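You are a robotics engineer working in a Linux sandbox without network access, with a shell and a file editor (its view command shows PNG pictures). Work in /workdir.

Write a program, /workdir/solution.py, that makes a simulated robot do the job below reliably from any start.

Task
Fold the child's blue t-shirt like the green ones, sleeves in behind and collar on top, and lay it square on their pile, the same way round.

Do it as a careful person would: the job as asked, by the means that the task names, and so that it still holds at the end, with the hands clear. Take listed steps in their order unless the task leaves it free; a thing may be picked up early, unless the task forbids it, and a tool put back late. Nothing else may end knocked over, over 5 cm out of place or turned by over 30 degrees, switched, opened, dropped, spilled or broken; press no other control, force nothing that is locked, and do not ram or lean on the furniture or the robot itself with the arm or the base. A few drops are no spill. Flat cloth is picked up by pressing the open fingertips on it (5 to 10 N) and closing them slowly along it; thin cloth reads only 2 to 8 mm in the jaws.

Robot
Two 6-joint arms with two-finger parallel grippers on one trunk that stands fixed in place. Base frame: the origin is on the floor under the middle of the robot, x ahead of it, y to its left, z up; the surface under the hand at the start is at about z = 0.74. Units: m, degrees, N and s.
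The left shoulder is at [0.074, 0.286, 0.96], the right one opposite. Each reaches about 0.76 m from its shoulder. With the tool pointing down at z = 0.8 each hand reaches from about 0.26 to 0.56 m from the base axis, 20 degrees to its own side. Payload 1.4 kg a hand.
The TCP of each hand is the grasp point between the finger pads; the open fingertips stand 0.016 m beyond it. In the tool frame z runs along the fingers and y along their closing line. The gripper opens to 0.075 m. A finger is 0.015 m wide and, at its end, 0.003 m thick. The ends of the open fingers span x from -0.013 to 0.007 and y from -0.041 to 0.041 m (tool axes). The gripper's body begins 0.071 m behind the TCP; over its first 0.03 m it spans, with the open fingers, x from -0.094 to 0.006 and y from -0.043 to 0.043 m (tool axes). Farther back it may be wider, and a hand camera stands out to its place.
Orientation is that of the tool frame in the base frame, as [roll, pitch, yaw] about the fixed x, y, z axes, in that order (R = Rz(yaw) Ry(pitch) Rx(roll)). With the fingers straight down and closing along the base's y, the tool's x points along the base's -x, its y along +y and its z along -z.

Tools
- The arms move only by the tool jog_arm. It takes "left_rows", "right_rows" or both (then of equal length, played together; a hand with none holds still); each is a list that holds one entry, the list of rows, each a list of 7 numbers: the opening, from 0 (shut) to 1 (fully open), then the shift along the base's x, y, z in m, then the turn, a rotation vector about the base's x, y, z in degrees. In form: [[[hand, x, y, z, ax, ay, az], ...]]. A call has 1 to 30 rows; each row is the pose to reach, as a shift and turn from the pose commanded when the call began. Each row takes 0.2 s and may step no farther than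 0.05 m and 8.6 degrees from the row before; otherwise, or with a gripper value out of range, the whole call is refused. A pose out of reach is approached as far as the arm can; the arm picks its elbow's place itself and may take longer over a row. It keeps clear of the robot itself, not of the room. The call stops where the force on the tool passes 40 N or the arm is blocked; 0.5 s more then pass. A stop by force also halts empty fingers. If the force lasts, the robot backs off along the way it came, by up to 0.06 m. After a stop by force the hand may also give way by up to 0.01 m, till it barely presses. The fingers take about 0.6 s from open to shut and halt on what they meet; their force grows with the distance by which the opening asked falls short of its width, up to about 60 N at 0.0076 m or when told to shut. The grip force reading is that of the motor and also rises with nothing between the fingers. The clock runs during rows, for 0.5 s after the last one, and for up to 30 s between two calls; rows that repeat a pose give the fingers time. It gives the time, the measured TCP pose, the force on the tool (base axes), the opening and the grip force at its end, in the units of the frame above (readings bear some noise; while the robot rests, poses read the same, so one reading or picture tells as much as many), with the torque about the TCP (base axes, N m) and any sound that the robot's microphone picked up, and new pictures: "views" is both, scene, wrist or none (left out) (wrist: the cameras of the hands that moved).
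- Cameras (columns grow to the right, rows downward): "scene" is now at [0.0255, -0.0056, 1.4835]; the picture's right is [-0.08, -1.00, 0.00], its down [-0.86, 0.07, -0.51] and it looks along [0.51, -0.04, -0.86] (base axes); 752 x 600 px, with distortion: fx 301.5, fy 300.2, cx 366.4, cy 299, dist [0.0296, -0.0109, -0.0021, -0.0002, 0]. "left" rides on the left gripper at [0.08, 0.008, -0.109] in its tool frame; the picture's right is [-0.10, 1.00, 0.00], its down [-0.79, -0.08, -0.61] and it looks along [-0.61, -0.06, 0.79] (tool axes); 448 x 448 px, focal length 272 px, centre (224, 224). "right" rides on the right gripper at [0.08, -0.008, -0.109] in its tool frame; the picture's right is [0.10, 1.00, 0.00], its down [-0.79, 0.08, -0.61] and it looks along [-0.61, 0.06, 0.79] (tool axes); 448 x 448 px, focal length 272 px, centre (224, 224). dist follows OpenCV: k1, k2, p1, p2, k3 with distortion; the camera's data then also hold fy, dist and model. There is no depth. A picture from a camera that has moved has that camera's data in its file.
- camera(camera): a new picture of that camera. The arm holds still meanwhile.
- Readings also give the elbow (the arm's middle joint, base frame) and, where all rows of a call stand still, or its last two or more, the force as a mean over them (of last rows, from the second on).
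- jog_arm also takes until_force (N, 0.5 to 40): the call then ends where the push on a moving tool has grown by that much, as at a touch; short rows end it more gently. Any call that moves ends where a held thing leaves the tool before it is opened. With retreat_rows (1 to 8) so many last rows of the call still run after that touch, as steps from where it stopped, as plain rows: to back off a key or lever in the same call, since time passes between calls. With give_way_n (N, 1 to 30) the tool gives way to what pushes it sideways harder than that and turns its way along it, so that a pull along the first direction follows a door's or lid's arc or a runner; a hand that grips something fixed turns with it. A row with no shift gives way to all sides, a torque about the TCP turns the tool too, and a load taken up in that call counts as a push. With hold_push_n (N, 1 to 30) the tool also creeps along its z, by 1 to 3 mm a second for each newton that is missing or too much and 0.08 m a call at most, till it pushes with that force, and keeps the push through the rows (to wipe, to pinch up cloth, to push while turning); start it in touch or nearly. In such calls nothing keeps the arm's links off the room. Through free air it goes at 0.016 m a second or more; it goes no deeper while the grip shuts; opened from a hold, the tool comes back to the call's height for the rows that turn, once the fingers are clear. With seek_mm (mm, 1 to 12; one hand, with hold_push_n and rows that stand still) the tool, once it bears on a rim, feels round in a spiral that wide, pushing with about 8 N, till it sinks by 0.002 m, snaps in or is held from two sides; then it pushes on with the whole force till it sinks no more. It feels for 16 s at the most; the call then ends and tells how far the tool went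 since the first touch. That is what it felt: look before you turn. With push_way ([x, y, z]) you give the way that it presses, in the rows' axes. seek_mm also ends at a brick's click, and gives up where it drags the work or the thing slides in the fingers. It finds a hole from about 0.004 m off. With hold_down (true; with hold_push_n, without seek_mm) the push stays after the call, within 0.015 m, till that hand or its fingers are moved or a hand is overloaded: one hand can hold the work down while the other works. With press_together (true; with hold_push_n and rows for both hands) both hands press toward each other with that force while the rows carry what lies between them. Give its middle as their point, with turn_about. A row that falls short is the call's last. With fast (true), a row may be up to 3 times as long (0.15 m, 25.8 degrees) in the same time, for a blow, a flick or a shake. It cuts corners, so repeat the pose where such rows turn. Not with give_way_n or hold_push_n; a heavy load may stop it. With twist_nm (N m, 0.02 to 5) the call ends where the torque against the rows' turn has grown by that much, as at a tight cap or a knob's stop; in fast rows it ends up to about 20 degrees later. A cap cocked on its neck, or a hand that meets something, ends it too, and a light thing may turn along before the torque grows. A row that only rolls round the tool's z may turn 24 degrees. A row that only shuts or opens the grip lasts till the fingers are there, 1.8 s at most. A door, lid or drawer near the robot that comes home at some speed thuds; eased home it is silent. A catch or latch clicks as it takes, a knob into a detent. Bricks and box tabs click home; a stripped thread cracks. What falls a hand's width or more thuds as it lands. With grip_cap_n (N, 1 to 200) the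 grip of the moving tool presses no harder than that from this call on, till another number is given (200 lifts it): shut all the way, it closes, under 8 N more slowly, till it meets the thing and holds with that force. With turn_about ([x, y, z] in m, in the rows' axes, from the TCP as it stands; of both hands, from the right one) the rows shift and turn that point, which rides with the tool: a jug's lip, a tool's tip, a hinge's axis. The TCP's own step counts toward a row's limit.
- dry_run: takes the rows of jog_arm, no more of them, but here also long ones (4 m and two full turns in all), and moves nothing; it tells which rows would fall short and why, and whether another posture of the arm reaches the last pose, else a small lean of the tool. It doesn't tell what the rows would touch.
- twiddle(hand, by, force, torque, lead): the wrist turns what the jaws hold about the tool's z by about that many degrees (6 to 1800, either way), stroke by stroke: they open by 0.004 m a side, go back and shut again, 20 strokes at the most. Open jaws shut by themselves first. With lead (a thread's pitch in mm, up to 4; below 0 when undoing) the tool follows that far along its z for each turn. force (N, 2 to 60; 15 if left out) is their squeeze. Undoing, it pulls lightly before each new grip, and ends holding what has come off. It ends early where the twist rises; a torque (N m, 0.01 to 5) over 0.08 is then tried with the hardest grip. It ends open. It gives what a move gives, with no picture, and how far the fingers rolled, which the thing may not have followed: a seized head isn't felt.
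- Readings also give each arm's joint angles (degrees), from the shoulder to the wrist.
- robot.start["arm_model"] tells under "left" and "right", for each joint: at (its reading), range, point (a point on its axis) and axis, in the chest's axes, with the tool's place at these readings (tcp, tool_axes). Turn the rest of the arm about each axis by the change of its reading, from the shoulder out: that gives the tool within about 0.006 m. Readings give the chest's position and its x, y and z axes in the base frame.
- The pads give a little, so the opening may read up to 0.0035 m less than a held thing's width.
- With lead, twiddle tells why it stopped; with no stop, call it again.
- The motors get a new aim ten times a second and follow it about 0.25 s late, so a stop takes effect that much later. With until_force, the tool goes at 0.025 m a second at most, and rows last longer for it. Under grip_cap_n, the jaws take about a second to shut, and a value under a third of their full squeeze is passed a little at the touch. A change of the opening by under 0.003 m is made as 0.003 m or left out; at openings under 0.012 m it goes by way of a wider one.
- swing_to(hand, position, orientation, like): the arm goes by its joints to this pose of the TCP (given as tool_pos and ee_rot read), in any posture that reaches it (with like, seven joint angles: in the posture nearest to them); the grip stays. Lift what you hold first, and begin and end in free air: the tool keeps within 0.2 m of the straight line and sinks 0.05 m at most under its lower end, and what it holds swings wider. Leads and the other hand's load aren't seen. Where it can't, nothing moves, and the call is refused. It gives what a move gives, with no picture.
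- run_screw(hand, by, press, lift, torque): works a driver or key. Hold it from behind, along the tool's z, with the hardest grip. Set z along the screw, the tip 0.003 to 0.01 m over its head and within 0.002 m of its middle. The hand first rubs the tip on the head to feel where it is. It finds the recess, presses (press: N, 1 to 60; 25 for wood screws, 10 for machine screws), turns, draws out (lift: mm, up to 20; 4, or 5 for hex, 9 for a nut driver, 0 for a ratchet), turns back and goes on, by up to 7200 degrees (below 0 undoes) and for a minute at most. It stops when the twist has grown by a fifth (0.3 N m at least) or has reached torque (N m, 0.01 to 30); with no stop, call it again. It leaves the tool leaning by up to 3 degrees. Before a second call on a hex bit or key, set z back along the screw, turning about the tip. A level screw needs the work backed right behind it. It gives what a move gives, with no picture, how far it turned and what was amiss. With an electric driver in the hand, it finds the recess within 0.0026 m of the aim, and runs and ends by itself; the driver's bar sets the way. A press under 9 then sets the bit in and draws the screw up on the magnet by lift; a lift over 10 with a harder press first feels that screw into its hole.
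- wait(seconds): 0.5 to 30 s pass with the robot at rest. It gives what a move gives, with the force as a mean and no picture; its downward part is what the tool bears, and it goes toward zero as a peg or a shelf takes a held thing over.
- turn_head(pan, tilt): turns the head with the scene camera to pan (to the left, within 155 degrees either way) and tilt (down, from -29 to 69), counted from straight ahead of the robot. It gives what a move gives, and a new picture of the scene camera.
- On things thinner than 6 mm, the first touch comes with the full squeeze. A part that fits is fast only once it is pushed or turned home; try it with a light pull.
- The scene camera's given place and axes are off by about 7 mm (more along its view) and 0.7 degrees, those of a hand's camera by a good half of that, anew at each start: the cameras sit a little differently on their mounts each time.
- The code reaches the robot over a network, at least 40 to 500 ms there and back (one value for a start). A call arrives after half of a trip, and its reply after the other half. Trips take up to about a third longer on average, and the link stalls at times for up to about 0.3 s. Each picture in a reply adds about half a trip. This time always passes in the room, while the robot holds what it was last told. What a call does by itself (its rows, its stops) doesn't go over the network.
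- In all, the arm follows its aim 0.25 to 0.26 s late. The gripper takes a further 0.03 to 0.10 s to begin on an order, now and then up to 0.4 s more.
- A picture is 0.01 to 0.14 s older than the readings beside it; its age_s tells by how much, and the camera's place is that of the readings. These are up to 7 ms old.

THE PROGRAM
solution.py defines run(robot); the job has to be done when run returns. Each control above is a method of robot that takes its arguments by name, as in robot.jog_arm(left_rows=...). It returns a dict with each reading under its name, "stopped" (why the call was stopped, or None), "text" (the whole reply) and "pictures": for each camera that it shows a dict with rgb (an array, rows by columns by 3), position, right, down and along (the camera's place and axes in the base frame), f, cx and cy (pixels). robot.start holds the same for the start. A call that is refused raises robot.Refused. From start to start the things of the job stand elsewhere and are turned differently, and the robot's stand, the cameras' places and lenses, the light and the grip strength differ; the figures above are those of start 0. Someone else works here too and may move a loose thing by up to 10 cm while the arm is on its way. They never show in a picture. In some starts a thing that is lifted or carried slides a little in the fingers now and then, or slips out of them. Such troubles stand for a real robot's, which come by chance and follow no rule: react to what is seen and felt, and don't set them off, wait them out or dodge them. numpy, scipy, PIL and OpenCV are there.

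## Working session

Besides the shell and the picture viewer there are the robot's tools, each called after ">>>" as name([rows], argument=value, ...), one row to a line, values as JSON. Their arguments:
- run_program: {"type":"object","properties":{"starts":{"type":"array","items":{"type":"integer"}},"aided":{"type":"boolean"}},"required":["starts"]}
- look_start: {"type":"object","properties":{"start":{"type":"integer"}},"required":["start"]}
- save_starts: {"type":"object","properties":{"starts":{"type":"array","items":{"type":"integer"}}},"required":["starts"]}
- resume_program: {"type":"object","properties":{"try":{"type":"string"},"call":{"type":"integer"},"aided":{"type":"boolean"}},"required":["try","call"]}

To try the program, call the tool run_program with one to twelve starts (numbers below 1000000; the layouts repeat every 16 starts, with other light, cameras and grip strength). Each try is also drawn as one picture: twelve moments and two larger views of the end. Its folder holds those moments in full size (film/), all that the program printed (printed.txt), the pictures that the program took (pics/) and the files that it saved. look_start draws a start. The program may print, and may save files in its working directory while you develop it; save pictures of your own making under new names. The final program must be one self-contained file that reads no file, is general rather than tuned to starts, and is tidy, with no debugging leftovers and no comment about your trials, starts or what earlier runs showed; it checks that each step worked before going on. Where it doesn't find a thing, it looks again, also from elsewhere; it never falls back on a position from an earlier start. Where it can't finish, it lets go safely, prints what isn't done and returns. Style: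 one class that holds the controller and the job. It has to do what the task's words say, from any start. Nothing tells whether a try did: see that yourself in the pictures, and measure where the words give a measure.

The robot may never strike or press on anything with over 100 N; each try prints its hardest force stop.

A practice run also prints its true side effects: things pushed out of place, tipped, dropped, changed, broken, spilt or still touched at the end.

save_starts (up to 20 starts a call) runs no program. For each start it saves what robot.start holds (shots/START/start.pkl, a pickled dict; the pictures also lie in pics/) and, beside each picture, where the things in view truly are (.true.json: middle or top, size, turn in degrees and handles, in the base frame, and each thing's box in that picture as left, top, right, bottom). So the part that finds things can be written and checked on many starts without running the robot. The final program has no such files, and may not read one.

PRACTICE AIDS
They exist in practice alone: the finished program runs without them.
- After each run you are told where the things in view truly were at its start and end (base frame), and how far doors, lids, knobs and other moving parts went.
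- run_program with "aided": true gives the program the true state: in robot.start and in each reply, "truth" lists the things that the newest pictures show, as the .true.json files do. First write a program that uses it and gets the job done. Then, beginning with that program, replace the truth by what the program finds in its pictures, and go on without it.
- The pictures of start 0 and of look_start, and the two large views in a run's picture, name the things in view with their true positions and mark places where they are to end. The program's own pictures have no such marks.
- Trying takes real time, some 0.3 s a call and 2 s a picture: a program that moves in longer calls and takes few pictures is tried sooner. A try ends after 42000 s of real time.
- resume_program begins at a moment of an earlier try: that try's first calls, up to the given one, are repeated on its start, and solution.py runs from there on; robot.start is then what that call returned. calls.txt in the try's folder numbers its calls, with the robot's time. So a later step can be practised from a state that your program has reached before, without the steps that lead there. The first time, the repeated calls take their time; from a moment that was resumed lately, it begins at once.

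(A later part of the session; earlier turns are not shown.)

View /workdir/tmp/r.png

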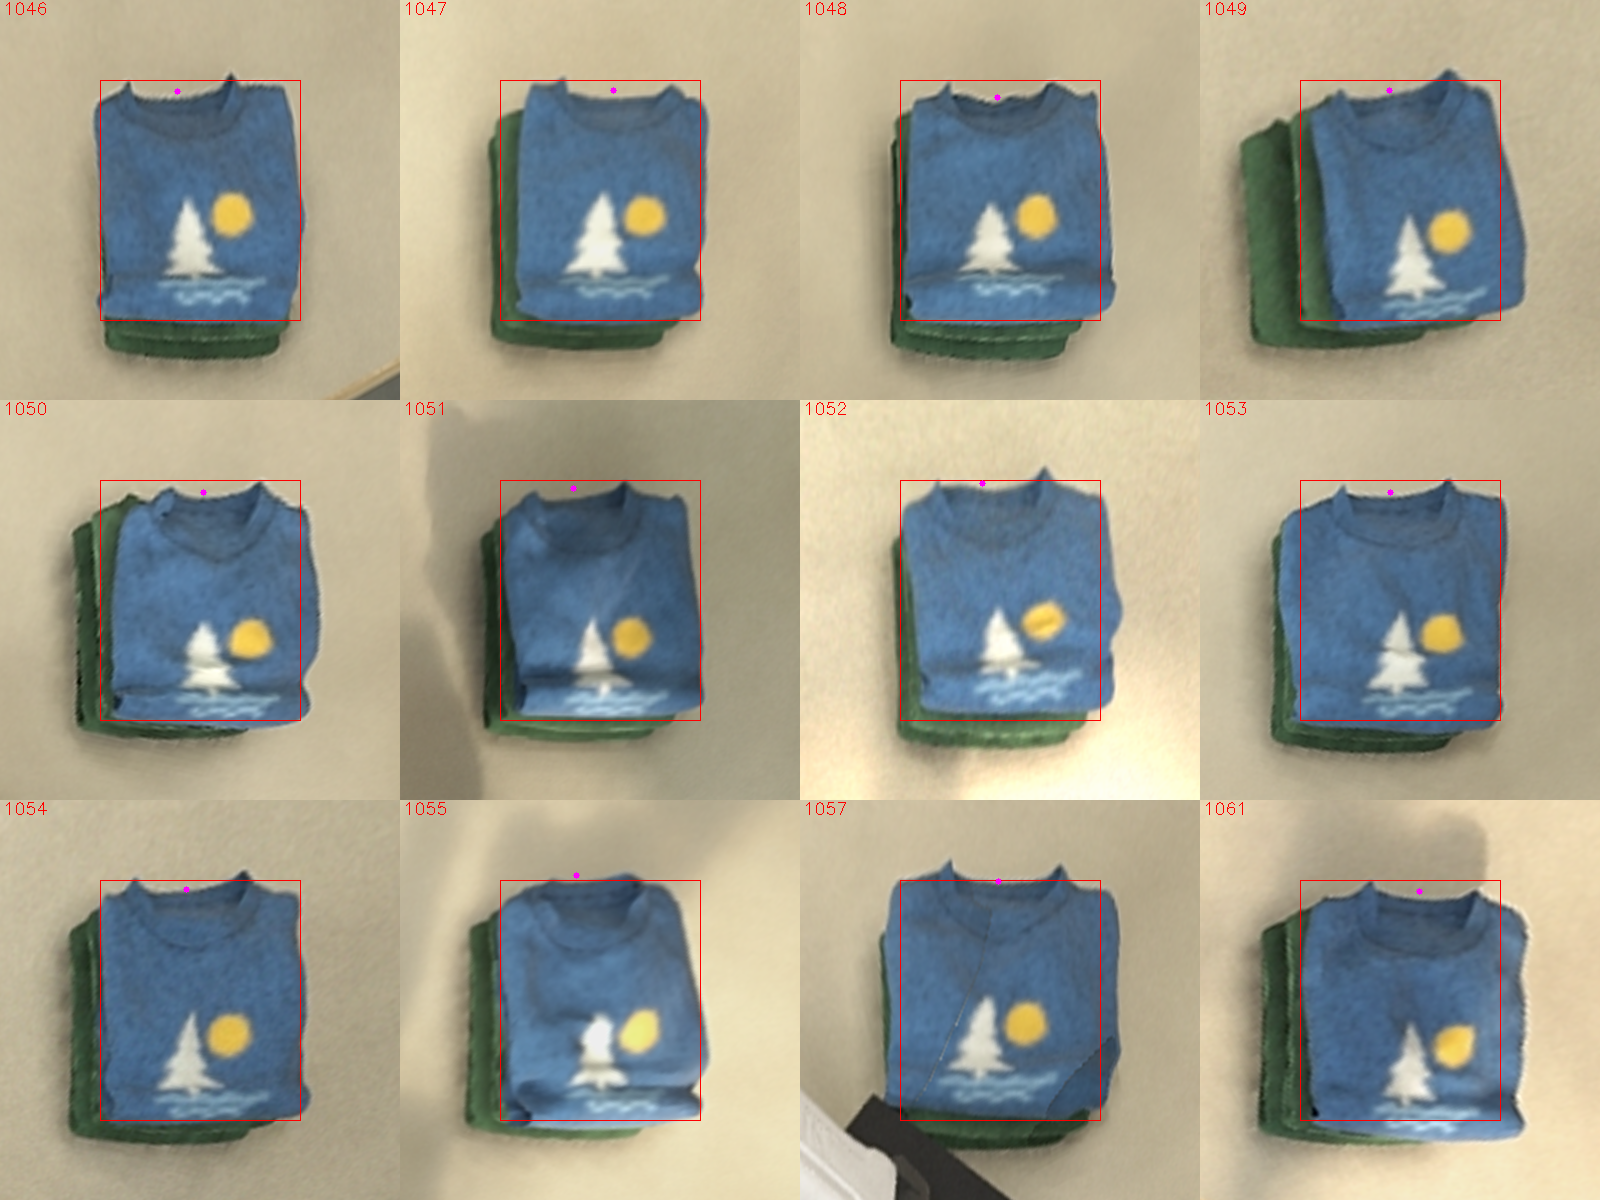

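```bash
cd /workdir; cat dev/stages.py; cat dev/seqv.py; grep -n -i "stop" runs/072_start1051/calls.txt | head; sed -n 1,5p runs/072_start1051/calls.txt; cat src/f_fold.py
```

```text
"""stages.py RUN [starts]: strip, packet and stacked views of the last attempt of unaided tries"""
import sys,glob,json; exec(open('/workdir/dev/lib.py').read()); ims=[]
def pic(f):
    c=viz.load(f); return j.balanced({k:(np.array(v) if k in('position','right','down','along') else v) for k,v in c.items()})
run=sys.argv[1]
for d in sorted(glob.glob(f'/workdir/runs/{run}_*')):
    if len(sys.argv)>2 and d.split('start')[1] not in sys.argv[2:]: continue
    F=sorted(glob.glob(d+'/pics/*scene.png'),key=lambda f:int(f.split('/')[-1].split('_')[0])); j.cast=None; pic(F[1])
    P=[]
    for f in F[-45:]:
        c=pic(f); dark=(c['rgb'].max(axis=2)<75)[100:310,200:560].sum(); P.append((f,c,dark))
    base=min(p[2] for p in P); P=[p for p in P if p[2]<base+2500]; out={}
    for f,c,_ in P:
        O=j.outline(c)
        if O is None: continue
        ctr,h,L,W=j.rectangle(O); g=j.green(c); near=(cv2.dilate(np.uint8(j.blue(c)),np.ones((5,5)))>0)&g
        if L>0.38 and W>0.26 and cv2.contourArea(np.float32(O))>0.125: out={'flat':(f,c,TABLE+0.005,0.55)}
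        elif L>0.38 and W<0.22: out['strip']=(f,c,TABLE+0.008,0.55); out.pop('packet',0); out.pop('on',0)
        elif L<0.3 and near.sum()<20: out.setdefault('packet',(f,c,TABLE+0.018,0.33))
        elif L<0.3: out.setdefault('on',(f,c,PILE_TOP+0.012,0.33))
    for k in('flat','strip','packet','on'):
        if k not in out: ims.append(np.zeros((300,300,3),np.uint8)); continue
        f,c,z,S=out[k]; O=j.outline(c,z); ctr=(O.min(0)+O.max(0))/2; j.cam=c; hd=-78*np.clip(ctr[1],-0.35,0.27) if abs(ctr[1])>0.1 else 0
        im=np.ascontiguousarray(j.top_view(c,ctr,0,(S,S),z,S/299.5).clip(0,255).astype(np.uint8)); t=d[-4:]+' '+f.split('/')[-1][:3]
        if k in('packet','on'): t+=' %.2f '%j.flaw(O,hd,TABLE if k=='packet' else PILE_TOP)+'%d x %d'%tuple(j.measure(O,hd)[1]*1000)
        cv2.putText(im,t,(3,12),0,.5,(255,0,0),1); ims.append(im)
viz.sheet(ims,4,'/workdir/tmp/r.png')
"""seqv.py TRY FROM TO [cx cy S N]: top views of an unaided try"""
import sys,glob,json; exec(open('/workdir/dev/lib.py').read()); ims=[]
def pic(f):
    c=viz.load(f); return j.balanced({k:(np.array(v) if k in('position','right','down','along') else v) for k,v in c.items()})
a=sys.argv; cx,cy,S,N=[float(x) for x in a[4:8]] if len(a)>4 else (0.48,-0.15,0.9,6)
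for f in sorted(glob.glob(f'/workdir/runs/{a[1]}/pics/*scene.png')):
    n=int(f.split('/')[-1].split('_')[0])
    if int(a[2])<=n<=int(a[3]):
        c=pic(f); px=int(1500/N)
        if len(a)>8 and (c['rgb'].max(axis=2)<60)[100:330,200:560].sum()>800: continue
        im=np.ascontiguousarray(j.top_view(c,np.array([cx,cy]),0,(S*0.75,S),TABLE+0.02,S/(px-0.5)).clip(0,255).astype(np.uint8)); cv2.putText(im,str(n),(3,12),0,.5,(255,0,0),1); ims.append(im)
viz.sheet(ims,int(N),'/workdir/tmp/r.png'); print(len(ims))
1 3.6 s jog_arm
2 4.9 s turn_head
3 5.1 s camera
4 5.3 s dry_run
5 8.0 s jog_arm

    # ---------------------------------------------------------------- folding

    def farthest(self, outline, neck, heading, way, reach):
        """The outline's point on the table that lies farthest that way; all as (along, across) from the neck."""
        local = (outline - neck) @ axes(heading)
        local = local[(self.room(outline) > 0.015) & (local[:, 0] > reach[0]) & (local[:, 0] < reach[1])]
        return local[np.argmax(local @ way)] if len(local) else np.zeros(2)

    def fold_over(self, p, q, heading, ease):
        """Pinches the cloth's edge at p, or as near as can be reached, and turns it over to q.

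        At the top of its arc the hand gives the cloth so much ease toward the collar.
        """
        hands = sorted(HANDS, key=lambda hand: max(norm(p - ARM_BASE[hand]), norm(q - ARM_BASE[hand])))
        rise = 0.055 + 0.15 * norm(q - p)
        for back, hand in itertools.product(np.arange(0, 0.07, 0.005), hands):
            start = p - back * unit(heading)
            for cost, (tip, frame) in self.grips(hand, start, heading, 0.3)[:1]:
                arc = [at(start + (q - p) * share - ease * height * unit(heading), TABLE + 0.014 + rise * height)
                       for share, height in ((0.05, 0.2), (0.3, 0.65), (0.6, 1), (0.85, 0.7), (1, 0.35), (1, 0))]
                level = tool(bearing(frame[:2, 1]) - 90)
                way = {hand: [(point, self.leant(hand, point, level)) for point in arc]}
                if cost < 60 and self.can_pinch({hand: (tip, frame)}, way):
                    if self.pinch({hand: (tip, frame)}) and self.carry(way, 0.035):
                        self.let_go({hand: 0.032 * (q - p) / norm(q - p)})
                        return True
                    return self.put_down()
        return None

    def flap(self, outline, neck, heading, side, sleeve):
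        """Where to pinch a sleeve or a hem corner, and where to lay it, as (along, across) from the neck."""
        if sleeve:
            p = self.farthest(outline, neck, heading, [-0.35, side], (0.03, 0.2)) + [0.005, -0.008 * side]
            line = SIDE_FOLD + 0.12 * max(0.222 - side * p[1], 0)
            return p, np.array([p[0] - SLEEVE_UP, 2 * line * side - p[1]])
        p = self.farthest(outline, neck, heading, [0.6, side], (0.33, 0.5)) - [0.014, 0.005 * side]
        return p, np.array([p[0], (2 * SIDE_FOLD - 0.143) * side])

    def fold_sides(self, outline, neck, heading):
        """Folds each hem corner and sleeve over the back; gives the outline of the strip, or None."""
        for side, sleeve in itertools.product((1, -1), (False, True)):
            for miss in range(3):
                p, q = self.flap(outline, neck, heading, side, sleeve)
                if side * p[1] < 0.105:
                    break
                p = p - [0, 0.006 * miss * side]
                done = self.fold_over(neck + axes(heading) @ p, neck + axes(heading) @ q, heading, 0 if sleeve else 0.015)
                before, outline = outline, self.survey()
                if outline is None or not done and norm(outline.mean(axis=0) - before.mean(axis=0)) > 0.025:
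                    return None
                if done and side * self.flap(outline, neck, heading, side, sleeve)[0][1] < side * p[1] - 0.015:
                    break
            else:
                return None
        _, length, width = self.extent(outline, self.rectangle(outline)[1])
        return outline if length > 0.38 and width < FOLDED[1] + 0.04 else None

    def turned_in(self, hand, heading, inward, lean):
        """Heading and lean of a hand turned inward by that angle; it goes back first where its wrist can't turn so far."""
        way = heading - inward * SIDE[hand]
        return (way + 180, -lean / 2) if SIDE[hand] * self.heading < -10 else (way, lean)

    def facing(self, middle, z, heading, gap, inward, lean=28):
        """Poses of two hands that hold the ends of an edge."""
        poses = {}
        for hand in HANDS:
            tip = at(middle + SIDE[hand] * gap / 2 * unit(heading + 90), z)
            poses[hand] = (tip, self.leant(hand, tip, tool(*self.turned_in(hand, heading, inward, lean))))
        return poses

    @staticmethod
    def chain(stages):
        return {hand: [stage[hand] for stage in stages] for hand in HANDS}

    def corner_poses(self, middle, heading, gap, inward):
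        """Pinching poses of two hands that face each other, leant till there is room between them."""
        return max((self.facing(middle, TABLE, heading, gap, inward, lean) for lean in range(28, 43, 2)),
                   key=lambda poses: min(self.clearance(poses), 0.014))

    def near_edge(self, outline, heading, slope, inset):
        """The middle and width of the outline a little way in from its two near corners."""
        local = self.resample(outline, 600) @ axes(heading)
        along = np.mean([local[np.argmax(local @ [-slope, side]), 0] for side in (1, -1)]) + inset
        across = local[np.abs(local[:, 0] - along) < 0.003, 1]
        return axes(heading) @ [along, (across.min() + across.max()) / 2], np.ptp(across)

    def fold_collar(self, outline, miss):
        """Turns the collar half of the strip over onto the hem half; gives its heading, or None."""
        middle, heading, _, _ = self.rectangle(outline)
        heading = self.heading + wrap(heading - self.heading, 180)
        along, across = axes(heading).T
        neck = middle + along * ((outline - middle) @ along).min()
        reach = (outline - neck) @ along
        hem = self.extent(outline[reach > reach.max() - 0.08], heading)[0] + 0.04 * along
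        start, width = self.near_edge(outline, heading, 0.7, 0.007 + 0.005 * miss)
        gap = width - 0.026 - 0.006 * miss
        end = hem + (OVERLAP - (start - neck) @ along) * along
        back = np.clip(max(norm(end + SIDE[hand] * gap / 2 * across - ARM_BASE[hand]) for hand in HANDS) - 0.7, 0, 0.06)
        poses, gap = self.corner_poses(start, heading, gap, 115), gap + 0.012
        rise = [(start + (ahead - back) * along, z, inward, 32)
                for ahead, z, inward in ((0, 0.02, 115), (0.015, 0.04, 105), (0.05, 0.1, 95), (0.11, 0.15, 90))]
        fall = [(end - (short + back) * along, z, inward, 28)
                for short, z, inward in ((0.185, 0.16, 90), (0.082, 0.125, 85), (0.02, 0.075, 80), (0, 0.035, 80))]
        way = self.chain([self.facing(middle, TABLE + z, heading, gap, *posture) for middle, z, *posture in rise + fall])
        if not (self.pinch(poses, 0.55 + 0.08 * miss, 4 + miss) and self.carry(way, 0.036)):
            return self.put_down()
        self.let_go({hand: 0.022 * along + 0.008 * SIDE[hand] * across for hand in HANDS}, 0.3)
        return heading

    def measure(self, outline, heading):
        """The folded shirt's place near that heading, with its length and width."""
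        heading += wrap(self.rectangle(outline)[1] - heading, 90)
        centre, *size = self.extent(outline, heading)
        return Place(centre, heading), np.array(size)

    @staticmethod
    def collar_offset(local):
        """Where across a packet's outline the collar lies, to judge by its two points that stand out."""
        def front(across):
            return local[np.abs(local[:, 1] - across) < 0.005, 0].max(initial=0)

        def standing_out(middle, side):
            inner, point, outer = (front(middle + side * across) for across in (0.03, 0.046, 0.062))
            return np.clip(point - outer, -0.01, 0.015) + min(point - inner, 0.01)

        middles = np.arange(-0.04, 0.041, 0.002)
        scores = np.array([min(standing_out(middle, 1), standing_out(middle, -1)) for middle in middles])
        return middles[scores > scores.max() - 0.002].mean()

    def flaw(self, outline, heading, z):
        """Under 1 if the shirt is a smooth, square packet of the green ones' size with collar and print in the middle on top."""
        centre, found, *size = self.rectangle(outline)
        bulk = np.array(size if abs(wrap(found - heading, 180)) < 45 else size[::-1])
        if bulk.min() < 0.12:
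            return np.inf
        (_, heading), size = self.measure(outline, heading)
        local = (self.resample(outline, 600) - centre) @ axes(heading)
        sticking_out = max(-local[:, 0].min() - bulk[0] / 2, np.abs(local[:, 1]).max() - bulk[1] / 2)
        empty = 1 - cv2.contourArea(outline.astype(np.float32)) / np.ptp(local, axis=0).prod()
        view = self.top_view(self.cam, centre, heading, bulk - 0.03, z + 0.025)
        blue, cells = self.blue({"rgb": view}), self.grid(0, 0, bulk - 0.03, 0.002)
        plain = cv2.erode(np.float32(blue), np.ones((9, 9))) * (np.abs(cells[..., 0] + 0.005) < bulk[0] / 2 - 0.055)
        if np.count_nonzero(~blue) < 300 or not plain.any():
            return np.inf
        fine, coarse = (cv2.GaussianBlur(np.log(view.sum(axis=2) + 1) * plain, (0, 0), sigma)[plain > 0]
                        / cv2.GaussianBlur(plain, (0, 0), sigma)[plain > 0] for sigma in (1.5, 6))
        flank = 0.015 * abs(centre @ unit(heading + 90))
        return max(np.abs((bulk + size) / 2 + [0.004, -flank] - FOLDED).max() / 0.017, sticking_out / 0.014,
                   empty / 0.2, abs(self.collar_offset(local)) / 0.023, abs(cells[~blue][:, 1].mean() - 0.005) / 0.02,
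                   np.abs(fine - coarse).mean() / 0.035)

    def fold(self, outline, neck, heading):
        """Folds the flat shirt; gives the packet's heading, or None."""
        outline = self.fold_sides(outline, neck, heading)
        for miss in range(4):
            if outline is None or self.rectangle(outline)[2] < 0.38:
                break
            if (heading := self.fold_collar(outline, miss)) is not None:
                return heading
            outline = self.survey()
        return None
```

```bash
cd /workdir; cat src/c_sight.py src/d_fit.py
```

```text
    # ---------------------------------------------------------------- seeing

    @staticmethod
    def corrected(cam, error):
        """The camera shifted and turned by the error, which is given in its own axes."""
        frame = np.array([cam["right"], cam["down"], cam["along"]])
        right, down, along = Rotation.from_rotvec(error[3:]).as_matrix() @ frame
        return dict(cam, position=cam["position"] + error[:3] @ frame, right=right, down=down, along=along)

    def balanced(self, cam):
        """The picture without the colour cast that the first one showed; glare stays white."""
        rgb = cam["rgb"].astype(np.float32)
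        if self.cast is None:
            self.cast = np.median((rgb + 1) / (rgb[..., 1:2] + 1), axis=(0, 1)) / WARM_GREY
        return dict(cam, rgb=np.minimum(rgb / self.cast, 255 / self.cast.max()).round().astype(np.uint8))

    def look(self):
        return self.balanced(self.corrected(self.robot.camera(camera="scene")["pictures"]["scene"], self.camera_error))

    @staticmethod
    def channels(cam):
        return np.moveaxis(cv2.GaussianBlur(cam["rgb"].astype(np.float32), (0, 0), 0.7), 2, 0)

    def blue(self, cam):
        r, g, b = self.channels(cam)
        return (b - r > np.minimum(0.12 * (b + r) + 3, 24)) & (b > g)

    def green(self, cam):
        r, g, b = self.channels(cam)
        mask = (g - r > 0.07 * (g + r) + 2) & (g - b > 0.07 * (g + b) + 2)
        return cv2.morphologyEx(mask.astype(np.uint8), cv2.MORPH_OPEN, np.ones((3, 3), np.uint8)) > 0

    @staticmethod
    def behind_plate(cam, points):
        """Which places on the table the robot's mounting plate hides."""
        eye = np.asarray(cam["position"])
        crossing = eye[:2] + (points - eye[:2]) * (eye[2] - PLATE[2]) / (eye[2] - TABLE)
        return (np.abs(crossing) < PLATE[:2] + 0.015).all(axis=-1)

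    @staticmethod
    def contour(mask):
        """The border of the largest patch in pixels, or None."""
        found, _ = cv2.findContours(mask.astype(np.uint8), cv2.RETR_EXTERNAL, cv2.CHAIN_APPROX_NONE)
        largest = max(found, key=cv2.contourArea, default=None)
        return largest[:, 0] if largest is not None and cv2.contourArea(largest) > 300 else None

    def outline(self, cam, z=TABLE + 0.005):
        border = self.contour(self.blue(cam))
        return None if border is None else on_plane(cam, border, z)

    @staticmethod
    def grid(centre, heading, size, cell):
        along, across = np.meshgrid(*(np.arange(s / 2, -s / 2, -cell) for s in size), indexing="ij")
        return centre + along[..., None] * unit(heading) + across[..., None] * unit(heading + 90)

    def top_view(self, cam, centre, heading, size, z, cell=0.002):
        """The picture as seen from above, with the heading up; size is (length, width)."""
        ground = self.grid(centre, heading, size, cell)
        pixels = project(cam, np.dstack([ground, np.full(ground.shape[:2], z)])).astype(np.float32)
        return cv2.remap(np.ascontiguousarray(cam["rgb"]), pixels[..., 0], pixels[..., 1],
                         cv2.INTER_CUBIC).astype(np.float32)

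    @staticmethod
    def rectangle(points):
        """Centre, heading of the long side, length and width of the rectangle that most points lie on."""
        centre, size, heading = cv2.minAreaRect(points.astype(np.float32))

        def misfit(x):
            local = np.abs((points - x[:2]) @ axes(x[2]))
            return (local - x[3:] / 2).max(axis=1)

        x = least_squares(misfit, [*centre, heading, *size], loss="cauchy", f_scale=0.003,
                          x_scale=[0.01, 0.01, 3, 0.01, 0.01]).x
        if x[3] < x[4]:
            x[2:] = x[2] + 90, x[4], x[3]
        return x[:2], wrap(x[2], 180), x[3], x[4]

    @staticmethod
    def extent(points, heading):
        """Centre, length and width of the box round the points, with half a pixel added on every side."""
        low, high = (points @ axes(heading)).min(axis=0), (points @ axes(heading)).max(axis=0)
        return axes(heading) @ (low + high) / 2, *(high - low + 0.004)

    def find_table(self, cam, inside):
        """The table's near edge as (inward heading, distance from the origin), sought on this side of a point inside.

        Unlike a shadow's border, it shows as a thin line of a warmer colour and as a sharp step in brightness.
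        Where no edge shows, the mounting plate hides it.
        """
        cell, hidden = 0.004, PLATE[0] + 0.05
        lines = [(0.035, 0.0, hidden)]
        for heading in np.arange(-70, 70.1, 0.5):
            window = inside - unit(heading) * 0.26, heading, (0.4, 0.8)
            red, _, blue = np.log(self.top_view(cam, *window, TABLE, cell) + 10).transpose(2, 0, 1)
            warmth, step, ground = red - blue, red[:-2] - red[2:], self.grid(*window, cell)[3:-3]
            rim = np.clip(warmth[3:-3] - np.maximum(warmth[:-6], warmth[6:]), -0.15, 0.15)
            sharp = np.clip(step[2:-2] - np.abs(step[:-4]) - np.abs(step[4:]), 0, 0.2)
            seen = ~self.behind_plate(cam, ground)
            strengths = ((rim + 0.3 * sharp) * seen).sum(axis=1) / np.maximum(seen.sum(axis=1), 120)
            lines += [(strength, heading, distance) for strength, distance in zip(strengths, ground[:, 0] @ unit(heading))
                      if distance > hidden]
        return max(lines)[1:]

    def find_pile(self, cam, expected=None):
        """The place of the green shirts, or None: a box that covers all the green and none of the bare table."""
        green = self.green(cam)
        patches, _ = cv2.findContours(green.astype(np.uint8), cv2.RETR_EXTERNAL, cv2.CHAIN_APPROX_NONE)
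        patches = [patch[:, 0] for patch in patches
                   if len(patch) > (20 if expected else 100) and norm(on_plane(cam, patch, TABLE)).max() < 1.1]
        if not patches:
            return None
        seen = np.concatenate(patches)
        seen = seen[np.linspace(0, len(seen) - 1, 120).astype(int)]
        cloth = cv2.morphologyEx((green | self.blue(cam)).astype(np.uint8), cv2.MORPH_CLOSE, np.ones((5, 5), np.uint8))
        plate = project(cam, PLATE * [[1, 1, 1], [1, -1, 1], [0, -1, 1], [0, 1, 1]])
        cv2.fillPoly(cloth, [plate.astype(np.int32)], 1)
        bare = cv2.distanceTransform(1 - cloth, cv2.DIST_L2, 5)
        ring = self.resample(np.array([[1, 1], [1, -1], [-1, -1], [-1, 1]]) * PILE_BOX / 2, 60)

        def misfit(x):
            rim = x[:2] + (ring - SETBACK) @ axes(x[2]).T
            pixels = project(cam, [at(p, z) for z in (TABLE + 0.016, PILE_TOP - 0.008) for p in rim])
            hull = cv2.convexHull(pixels.astype(np.float32))
            return np.r_[[max(0, -cv2.pointPolygonTest(hull, pixel, True)) for pixel in seen.tolist()],
                         map_coordinates(bare, pixels.T[::-1], order=1, mode="nearest")]

        def slope(x):
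            return np.transpose([(misfit(x + d) - misfit(x - d)) / (2 * d.sum()) for d in np.diag([0.001, 0.001, 0.3])])

        def fit(centre, heading):
            return least_squares(misfit, [*centre, heading], slope, loss="soft_l1", f_scale=1.5, x_scale=[0.01, 0.01, 3])

        centre, _, heading = cv2.minAreaRect(on_plane(cam, seen, TABLE + 0.03).astype(np.float32))
        if expected and self.is_loaded(cam, expected):
            stayed, moved = fit(*expected), fit(centre, expected.heading + wrap(heading - expected.heading, 90))
            x = stayed.x if stayed.cost < moved.cost + 30 else moved.x
            return Place(x[:2], wrap(x[2] + 1.5))
        options = []
        for found, back in itertools.product((fit(centre, heading), fit(centre, heading + 90)), (0, 1)):
            place = Place(found.x[:2] - 0.012 * back * unit(found.x[2]), wrap(found.x[2] + 180 * back + 1.5))
            as_expected = unit(place.heading) @ unit(expected.heading) if expected else 0
            options.append((self.collar(cam, place) - 0.2 * math.log(found.cost + 50) + 0.1 * as_expected, place))
        return max(options, key=lambda option: option[0])[1]

    def collar(self, cam, place):
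        """How clearly the dark arc of a collar shows where a pile at that place would have it."""
        view = self.top_view(cam, place.centre + 0.07 * unit(place.heading), place.heading, (0.09, 0.13), PILE_TOP - 0.01)
        arc = cv2.ellipse(np.zeros((16, 41), np.float32), (20, -14), (28, 22), 0, 0, 180, -1, 7)
        on_cloth = cv2.matchTemplate(np.float32(self.green({"rgb": view})), np.ones_like(arc), cv2.TM_CCORR) / arc.size
        match = cv2.matchTemplate(np.log(np.maximum(view[..., 1], 1)), arc, cv2.TM_CCOEFF_NORMED)
        return (match * on_cloth).max()

    def is_loaded(self, cam, place):
        """Whether the blue shirt lies on a pile at that place."""
        return self.blue({"rgb": self.top_view(cam, *place, PILE_BOX - 0.06, PILE_TOP)}).mean() > 0.2

    def survey(self, z=TABLE + 0.005):
        """Looks with the hands at rest; gives the shirt's outline."""
        self.rest(*HANDS)
        self.cam = self.look()
        return self.outline(self.cam, z)

    def has_moved(self, colour):
        """Whether the colour now shows where it did not at the last survey."""
        before = cv2.dilate(colour(self.cam).astype(np.uint8), np.ones((9, 9), np.uint8))
        return np.count_nonzero(colour(self.look()) & (before == 0)) > 250

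    def shows_print(self, cam):
        """Whether there is a light picture within the blue."""
        blue = self.blue(cam)
        border = self.contour(blue)
        if border is None:
            return False
        inner = cv2.erode(cv2.fillPoly(np.zeros(blue.shape, np.uint8), [border], 1), np.ones((5, 5), np.uint8)) > 0
        red = self.channels(cam)[0]
        return np.count_nonzero(inner & ~blue & (red > 1.5 * np.median(red[blue]))) > 40

    @staticmethod
    def pointing(cam, tip, frame):
        """The fingertips' pixel and the way that they point in the picture."""
        way = project(cam, tip) - project(cam, tip - 0.04 * frame[:, 2])
        return project(cam, tip), way / norm(way)

    def stands_out(self, hand, tip, frame):
        """Whether the camera would see the fingertips well ahead of the rest of the hand."""
        pixel, way = self.pointing(self.cam, tip, frame)
        balls = np.r_[self.balls(hand, tip, frame)[2:], np.c_[tip + (BODY_CORNERS - FINGERTIP) @ frame.T, [0.008] * 4]]
        offsets = (project(self.cam, balls[:, :3]) - pixel) * norm(tip - self.cam["position"]) / self.cam["f"]
        return ((norm(offsets) > balls[:, 3] + 0.09) | (offsets @ way < -balls[:, 3] - 0.004)).all()

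    def find_fingertips(self, cam, hand):
        """The shut fingertips' foremost point in the tool frame and its pixel, or None; the last survey is the backdrop."""
        tip, frame = self.pose(hand)
        expected, way = self.pointing(cam, tip, frame)
        grid = np.stack(np.meshgrid(*(c + np.arange(-24, 24.1, 0.25) for c in expected)), -1).astype(np.float32)
        ratio = cam["rgb"].max(axis=2).astype(np.float32) / np.maximum(self.cam["rgb"].max(axis=2), 1)
        shade = cv2.remap(ratio, grid[..., 0], grid[..., 1], cv2.INTER_LINEAR)
        dark, light = np.percentile(shade, [2, 70])
        mask = (shade < (dark + light) / 2) & (norm(grid - expected) < 24)
        count, labels = cv2.connectedComponents(mask.astype(np.uint8))
        if count < 2 or dark > 0.6 * light:
            return None
        shank = norm(grid - expected + 12 * way) < 12
        pixels = grid[labels == max(range(1, count), key=lambda k: np.count_nonzero(shank & (labels == k)))]
        corner = np.clip((project(cam, tip + 0.006 * frame[:, 0]) - expected) @ way, -1, 1)
        point = np.array([0.001 + 0.004 * corner, -0.002 * SIDE[hand], -0.004])
        return point, pixels[pixels @ way > (pixels @ way).max() - 1.5].mean(axis=0)

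    def show_hand(self, hand):
        """Shows the fingertips to the scene camera before a plain backdrop; gives poses, points and pixels."""
        level = self.cam["rgb"].max(axis=2)
        plain = (level > 0.55 * np.median(level)) & ~self.blue(self.cam) & ~self.green(self.cam)
        plain = cv2.erode(plain.astype(np.uint8), np.ones((25, 25), np.uint8))
        shifts, seen = sorted(np.mgrid[-8:9, -8:9].reshape(2, -1).T * 0.025, key=norm), []
        for x, y, heading, lean in POSTURES:
            for tip in (at(shift + [x, y * SIDE[hand]], 0.85) for shift in shifts):
                if tip[0] < 0.27 or not map_coordinates(plain, project(self.cam, tip)[::-1, None], order=0)[0]:
                    continue
                pose = tip, self.leant(hand, tip, tool(heading * SIDE[hand], lean))
                way = {hand: [(*pose, 0.0), (*pose, 0.0, 2)]}
                if self.slack(hand, *pose) > 3 and self.stands_out(hand, *pose) and self.is_free(way):
                    if self.move(way) and (found := self.find_fingertips(self.look(), hand)):
                        seen.append((self.pose(hand), *found))
                    break
        self.rest(hand)
        return seen

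    def calibrate(self):
        """Fits the scene camera's mounting error and the errors of the joints' readings."""
        seen = {hand: self.show_hand(hand) for hand in HANDS}

        def misfit(x):
            self.camera_error, self.joint_error = x[:6], dict(zip(HANDS, x[6:].reshape(2, 6)))
            cam = self.corrected(self.cam, x[:6])
            parts = [x / ([0.007, 0.007, 0.014] + [0.01] * 3 + [3, 3, 5, 8, 4, 4] * 2)]
            for hand in HANDS:
                for pose, point, pixel in seen[hand]:
                    tip, frame = self.converted(hand, pose, 1)
                    parts.append(project(cam, tip + frame @ point) - pixel)
                for tip in (at(ARM_BASE[hand] + [reach, 0], TABLE) for reach in (0.32, 0.42)):
                    parts.append((self.converted(hand, (tip, tool()), 1)[0] - tip) / [0.008, 0.008, 0.0015])
            return np.concatenate(parts)

        x = np.zeros(18)
        for loss in ("soft_l1", "cauchy"):
            x = least_squares(misfit, x, loss=loss, f_scale=2, x_scale=[0.01] * 6 + [1] * 12).x
        misfit(x)
        self.aim = {hand: self.converted(hand, self.aim[hand], 1) for hand in HANDS}
    # ---------------------------------------------------------------- reading the shirt's outline

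    @staticmethod
    def resample(outline, count):
        ring = np.r_[outline, outline[:1]]
        walked = np.r_[0, np.cumsum(norm(np.diff(ring, axis=0)))]
        marks = np.linspace(0, walked[-1], count, endpoint=False)
        return np.c_[np.interp(marks, walked, ring[:, 0]), np.interp(marks, walked, ring[:, 1])]

    @staticmethod
    def distance_field(polygon, cell=0.004, reach=0.6):
        """A function that tells how far points (complex numbers) lie outside the polygon; negative inside."""
        origin, size = polygon.mean(axis=0) - reach, int(2 * reach / cell)
        corners = np.round((polygon - origin) / cell * 16).astype(np.int32)
        mask = cv2.fillPoly(np.zeros((size, size), np.uint8), [corners], 1, shift=4)
        field = (cv2.distanceTransform(1 - mask, cv2.DIST_L2, 5) - cv2.distanceTransform(mask, cv2.DIST_L2, 5)
                 + mask) * np.float32(cell)
        shift = np.complex64(complex(*(origin - cell / 2)))

        def distance(points):
            index = (points - shift) * np.float32(1 / cell)
            return field[np.clip(index.imag, 0, size - 1).astype(np.int32),
                         np.clip(index.real, 0, size - 1).astype(np.int32)]
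        return distance

    def explain(self, outline, folds):
        """Ways in which the pattern, folded so many times, could give the outline: costs and landmarks, best first.

        A guess holds the pattern's place, turn and shrinking, and each fold's direction and offset from the hull.
        """
        middle = outline.mean(axis=0)
        rim = (self.resample(outline - middle, 60) @ [1, 1j]).astype(np.complex64)
        in_pattern, in_outline = self.distance_field(PATTERN), self.distance_field(outline - middle)
        marks = (PATTERN @ [1, 1j]).astype(np.complex64)
        directions = np.exp(1j * np.radians(np.arange(360)))
        support = (((outline - middle) @ [1, 1j])[:, None] / directions).real.max(axis=0).astype(np.float32)

        def judge(x):
            place, spin = x[:, :1] + 1j * x[:, 1:2], np.exp(1j * x[:, 2:3])
            long, wide = 1 - np.abs(x[:, 3:4]), 1 - np.abs(x[:, 4:5])
            lines = [(np.exp(1j * x[:, k:k + 1]), x[:, k + 1:k + 2] + support[
                np.round(np.degrees(x[:, k:k + 1])).astype(int) % 360]) for k in range(5, 5 + 2 * folds, 2)]

            def outside(points, lines):
                if not lines:
                    local = (points - place) * spin.conj()
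                    return in_pattern(local.real / long + 1j * (local.imag / wide))
                normal, offset = lines[-1]
                beyond = (points * normal.conj()).real - offset
                return np.maximum(beyond, np.minimum(outside(points, lines[:-1]),
                                                     outside(points - 2 * beyond * normal, lines[:-1])))

            found = place + spin * (marks.real * long + 1j * (marks.imag * wide))
            for normal, offset in lines:
                found = found - 2 * np.maximum((found * normal.conj()).real - offset, 0) * normal
            cost = (np.log1p((outside(rim, lines) / 0.008) ** 2).mean(axis=1)
                    + 0.3 * np.log1p((np.maximum(in_outline(found), 0) / 0.01) ** 2).mean(axis=1)
                    + 0.1 * ((x[:, 3] / 0.08) ** 2 + (x[:, 4] / 0.14) ** 2) + FOLD_COST * folds)
            return cost, found

        random = np.random.default_rng(0)
        count = (1500, 6000, 14000, 14000)[folds]
        hull = cv2.convexHull(outline.astype(np.float32))[:, 0] @ [1, 1j]
        sides = np.roll(hull, -1) - hull
        x = np.zeros((count, 5 + 2 * folds), np.float32)
        x[:, :2] = random.normal(0, 0.06 if folds else 0.02, (count, 2))
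        x[:, 2] = random.uniform(0, 2 * np.pi, count)
        x[:, 5::2] = random.choice(np.angle(sides / 1j), (count, folds), p=np.abs(sides) / np.abs(sides).sum())
        spread = np.array([0.02, 0.02, 0.12, 0.03, 0.04] + [0.08, 0.005] * folds, np.float32)
        cost = judge(x)[0]
        for keep, rounds, size in ((count // 4, 8, 1.2), (count // 12, 25, 0.8), (200, 60, 0.5), (60, 120, 0.2)):
            best = np.argsort(cost)[:keep]
            x, cost = x[best], cost[best]
            for _ in range(rounds):
                step = random.standard_normal(x.shape, np.float32) * (random.random(x.shape) < 0.5)
                trial = x + step * spread * np.float32(size)
                new = judge(trial)[0]
                x[new < cost], cost = trial[new < cost], np.minimum(new, cost)
        cost, found = judge(x[np.argsort(cost)])
        return cost, np.dstack([found.real, found.imag]) + middle

    def guesses(self, outline):
        """Weights and landmarks of the likely ways in which the shirt lies, best first."""
        cost, marks = (np.concatenate(part) for part in zip(*(self.explain(outline, folds) for folds in range(4))))
        best = np.argsort(cost)[:80]
        weights = np.exp((cost.min() - cost[best]) / 0.05)
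        return weights / weights.sum(), marks[best]

    def corners(self, outline):
        """The outline's outward corners, each with the bearing in which it points."""
        ring = self.resample(outline, int(cv2.arcLength(outline.astype(np.float32), True) / 0.004))
        behind, ahead = np.roll(ring, 7, axis=0), np.roll(ring, -7, axis=0)
        chord, bulge = ahead - behind, ring - (ahead + behind) / 2
        outward = np.c_[chord[:, 1], -chord[:, 0]] * np.sign(cv2.contourArea(ring.astype(np.float32), True))
        height = (bulge * outward).sum(axis=1) / np.maximum(norm(chord), 1e-6)
        found = []
        for k in np.argsort(-height):
            if height[k] > 0.005 and all(norm(ring[k] - p) > 0.035 for p, _ in found):
                found.append((ring[k], bearing(outward[k])))
        return found

    def holds_to_try(self, outline, afresh, whim):
        """Pairs of corners to hang the shirt from, best first, each with the chance that it is the hem.

        To hang it afresh, the corners that were last let go of are left out. The whim shuffles their order.
        """
        worth = np.zeros((len(PATTERN), len(PATTERN)))
        for first, second, value in ((HEM, NECK + SLEEVE + CUFF, 0.2), (NECK, SLEEVE + CUFF, 0.3),
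                                     ([1, 2], [4, 7, 8], 0.5), ([7, 8], [5], 0.5), ([4], [5], 1.0)):
            worth[np.ix_(first, second)] = worth[np.ix_(second, first)] = value
        weights, marks = self.guesses(outline)
        weights = weights * np.clip((cv2.contourArea(outline.astype(np.float32)) - 0.035) / 0.03, 0, 1)
        corners, pairs = self.corners(outline), []
        there = [np.exp(-(norm(marks - p) / 0.045) ** 2) for p, _ in corners]
        for (a, at_a), (b, at_b) in itertools.combinations(zip(corners, there), 2):
            span = norm(a[0] - b[0])
            both = at_a[:, :, None] * at_b[:, None, :]
            hem = weights @ np.maximum(both[:, 4, 5], both[:, 5, 4])
            value = weights @ (both * worth).max(axis=(1, 2)) + 0.5 * span + self.random.normal(0, whim)
            again = [min(norm(p - q) for q in self.released.values()) < 0.06 for p, _ in (a, b)]
            far = any(from_arms(p) > REACH + 0.025 for p, _ in (a, b))
            if span > 0.09 and not (afresh and any(again)):
                pairs.append((value - 0.25 * (all(again) and hem < 0.5) - 0.6 * far * hem, hem, (a, b)))
        return [pair[1:] for pair in sorted(pairs, key=lambda pair: -pair[0])]

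    def fit_flat(self, outline, whole_sleeves):
        """Neck and heading of the shirt lying flat with its collar near, and its flaw: under 1 if smooth and whole."""
        start = PATTERN - [PATTERN[0, 0], 0]
        edge = np.roll(start, -1, axis=0) - start

        def misfit(x, points):
            along, across = ((points - x[:2]) @ axes(x[2])).T
            offset = np.c_[along / (1 + x[3]), (across - x[5] * along) / (1 + x[4])][:, None] - start
            share = np.clip((offset * edge).sum(axis=2) / norm(edge) ** 2, 0, 1)
            return np.r_[norm(offset - share[..., None] * edge).min(axis=1), 0.1 * x[3:]]

        def fit(points, centre, heading):
            return least_squares(misfit, [*centre, heading, 0, 0, 0], loss="cauchy", f_scale=0.005,
                                 x_scale=[0.01, 0.01, 3, 0.03, 0.03, 0.05], args=[points])

        rim, middle = self.resample(outline, 400), self.extent(outline, self.heading)[0]
        whole = min((fit(rim[::2], middle + axes(self.heading) @ [-0.21, across], self.heading + twist)
                     for twist in (-10, 10) for across in (-0.02, 0.02)), key=lambda result: result.cost).x
        neck = fit(rim[np.argsort(norm(rim - whole[:2]))[:44]], whole[:2], whole[2]).x[:2]
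        heading = bearing(whole[:2] + axes(whole[2]) @ [0.33, 0.33 * whole[5]] - neck)
        body = np.log(self.top_view(self.cam, whole[:2] + 0.21 * unit(heading), heading, (0.3, 0.2), TABLE).sum(axis=2) + 1)
        wrinkles = np.abs(cv2.GaussianBlur(body, (0, 0), 1.5) - cv2.GaussianBlur(body, (0, 0), 6)).mean()
        stray = np.mean(misfit(whole, rim)[:-3] > 0.012)
        hidden = PATTERN[:, 1].max() - min(((rim - neck) @ unit(heading + 90 * side)).max() for side in (1, -1))
        return neck, heading, max(wrinkles / 0.028, stray / 0.2, -whole[3] / 0.055, -whole[4] / 0.05,
                                  norm(neck - whole[:2]) / 0.025, norm(neck - self.origin) / 0.07,
                                  whole_sleeves * hidden / 0.025)
```

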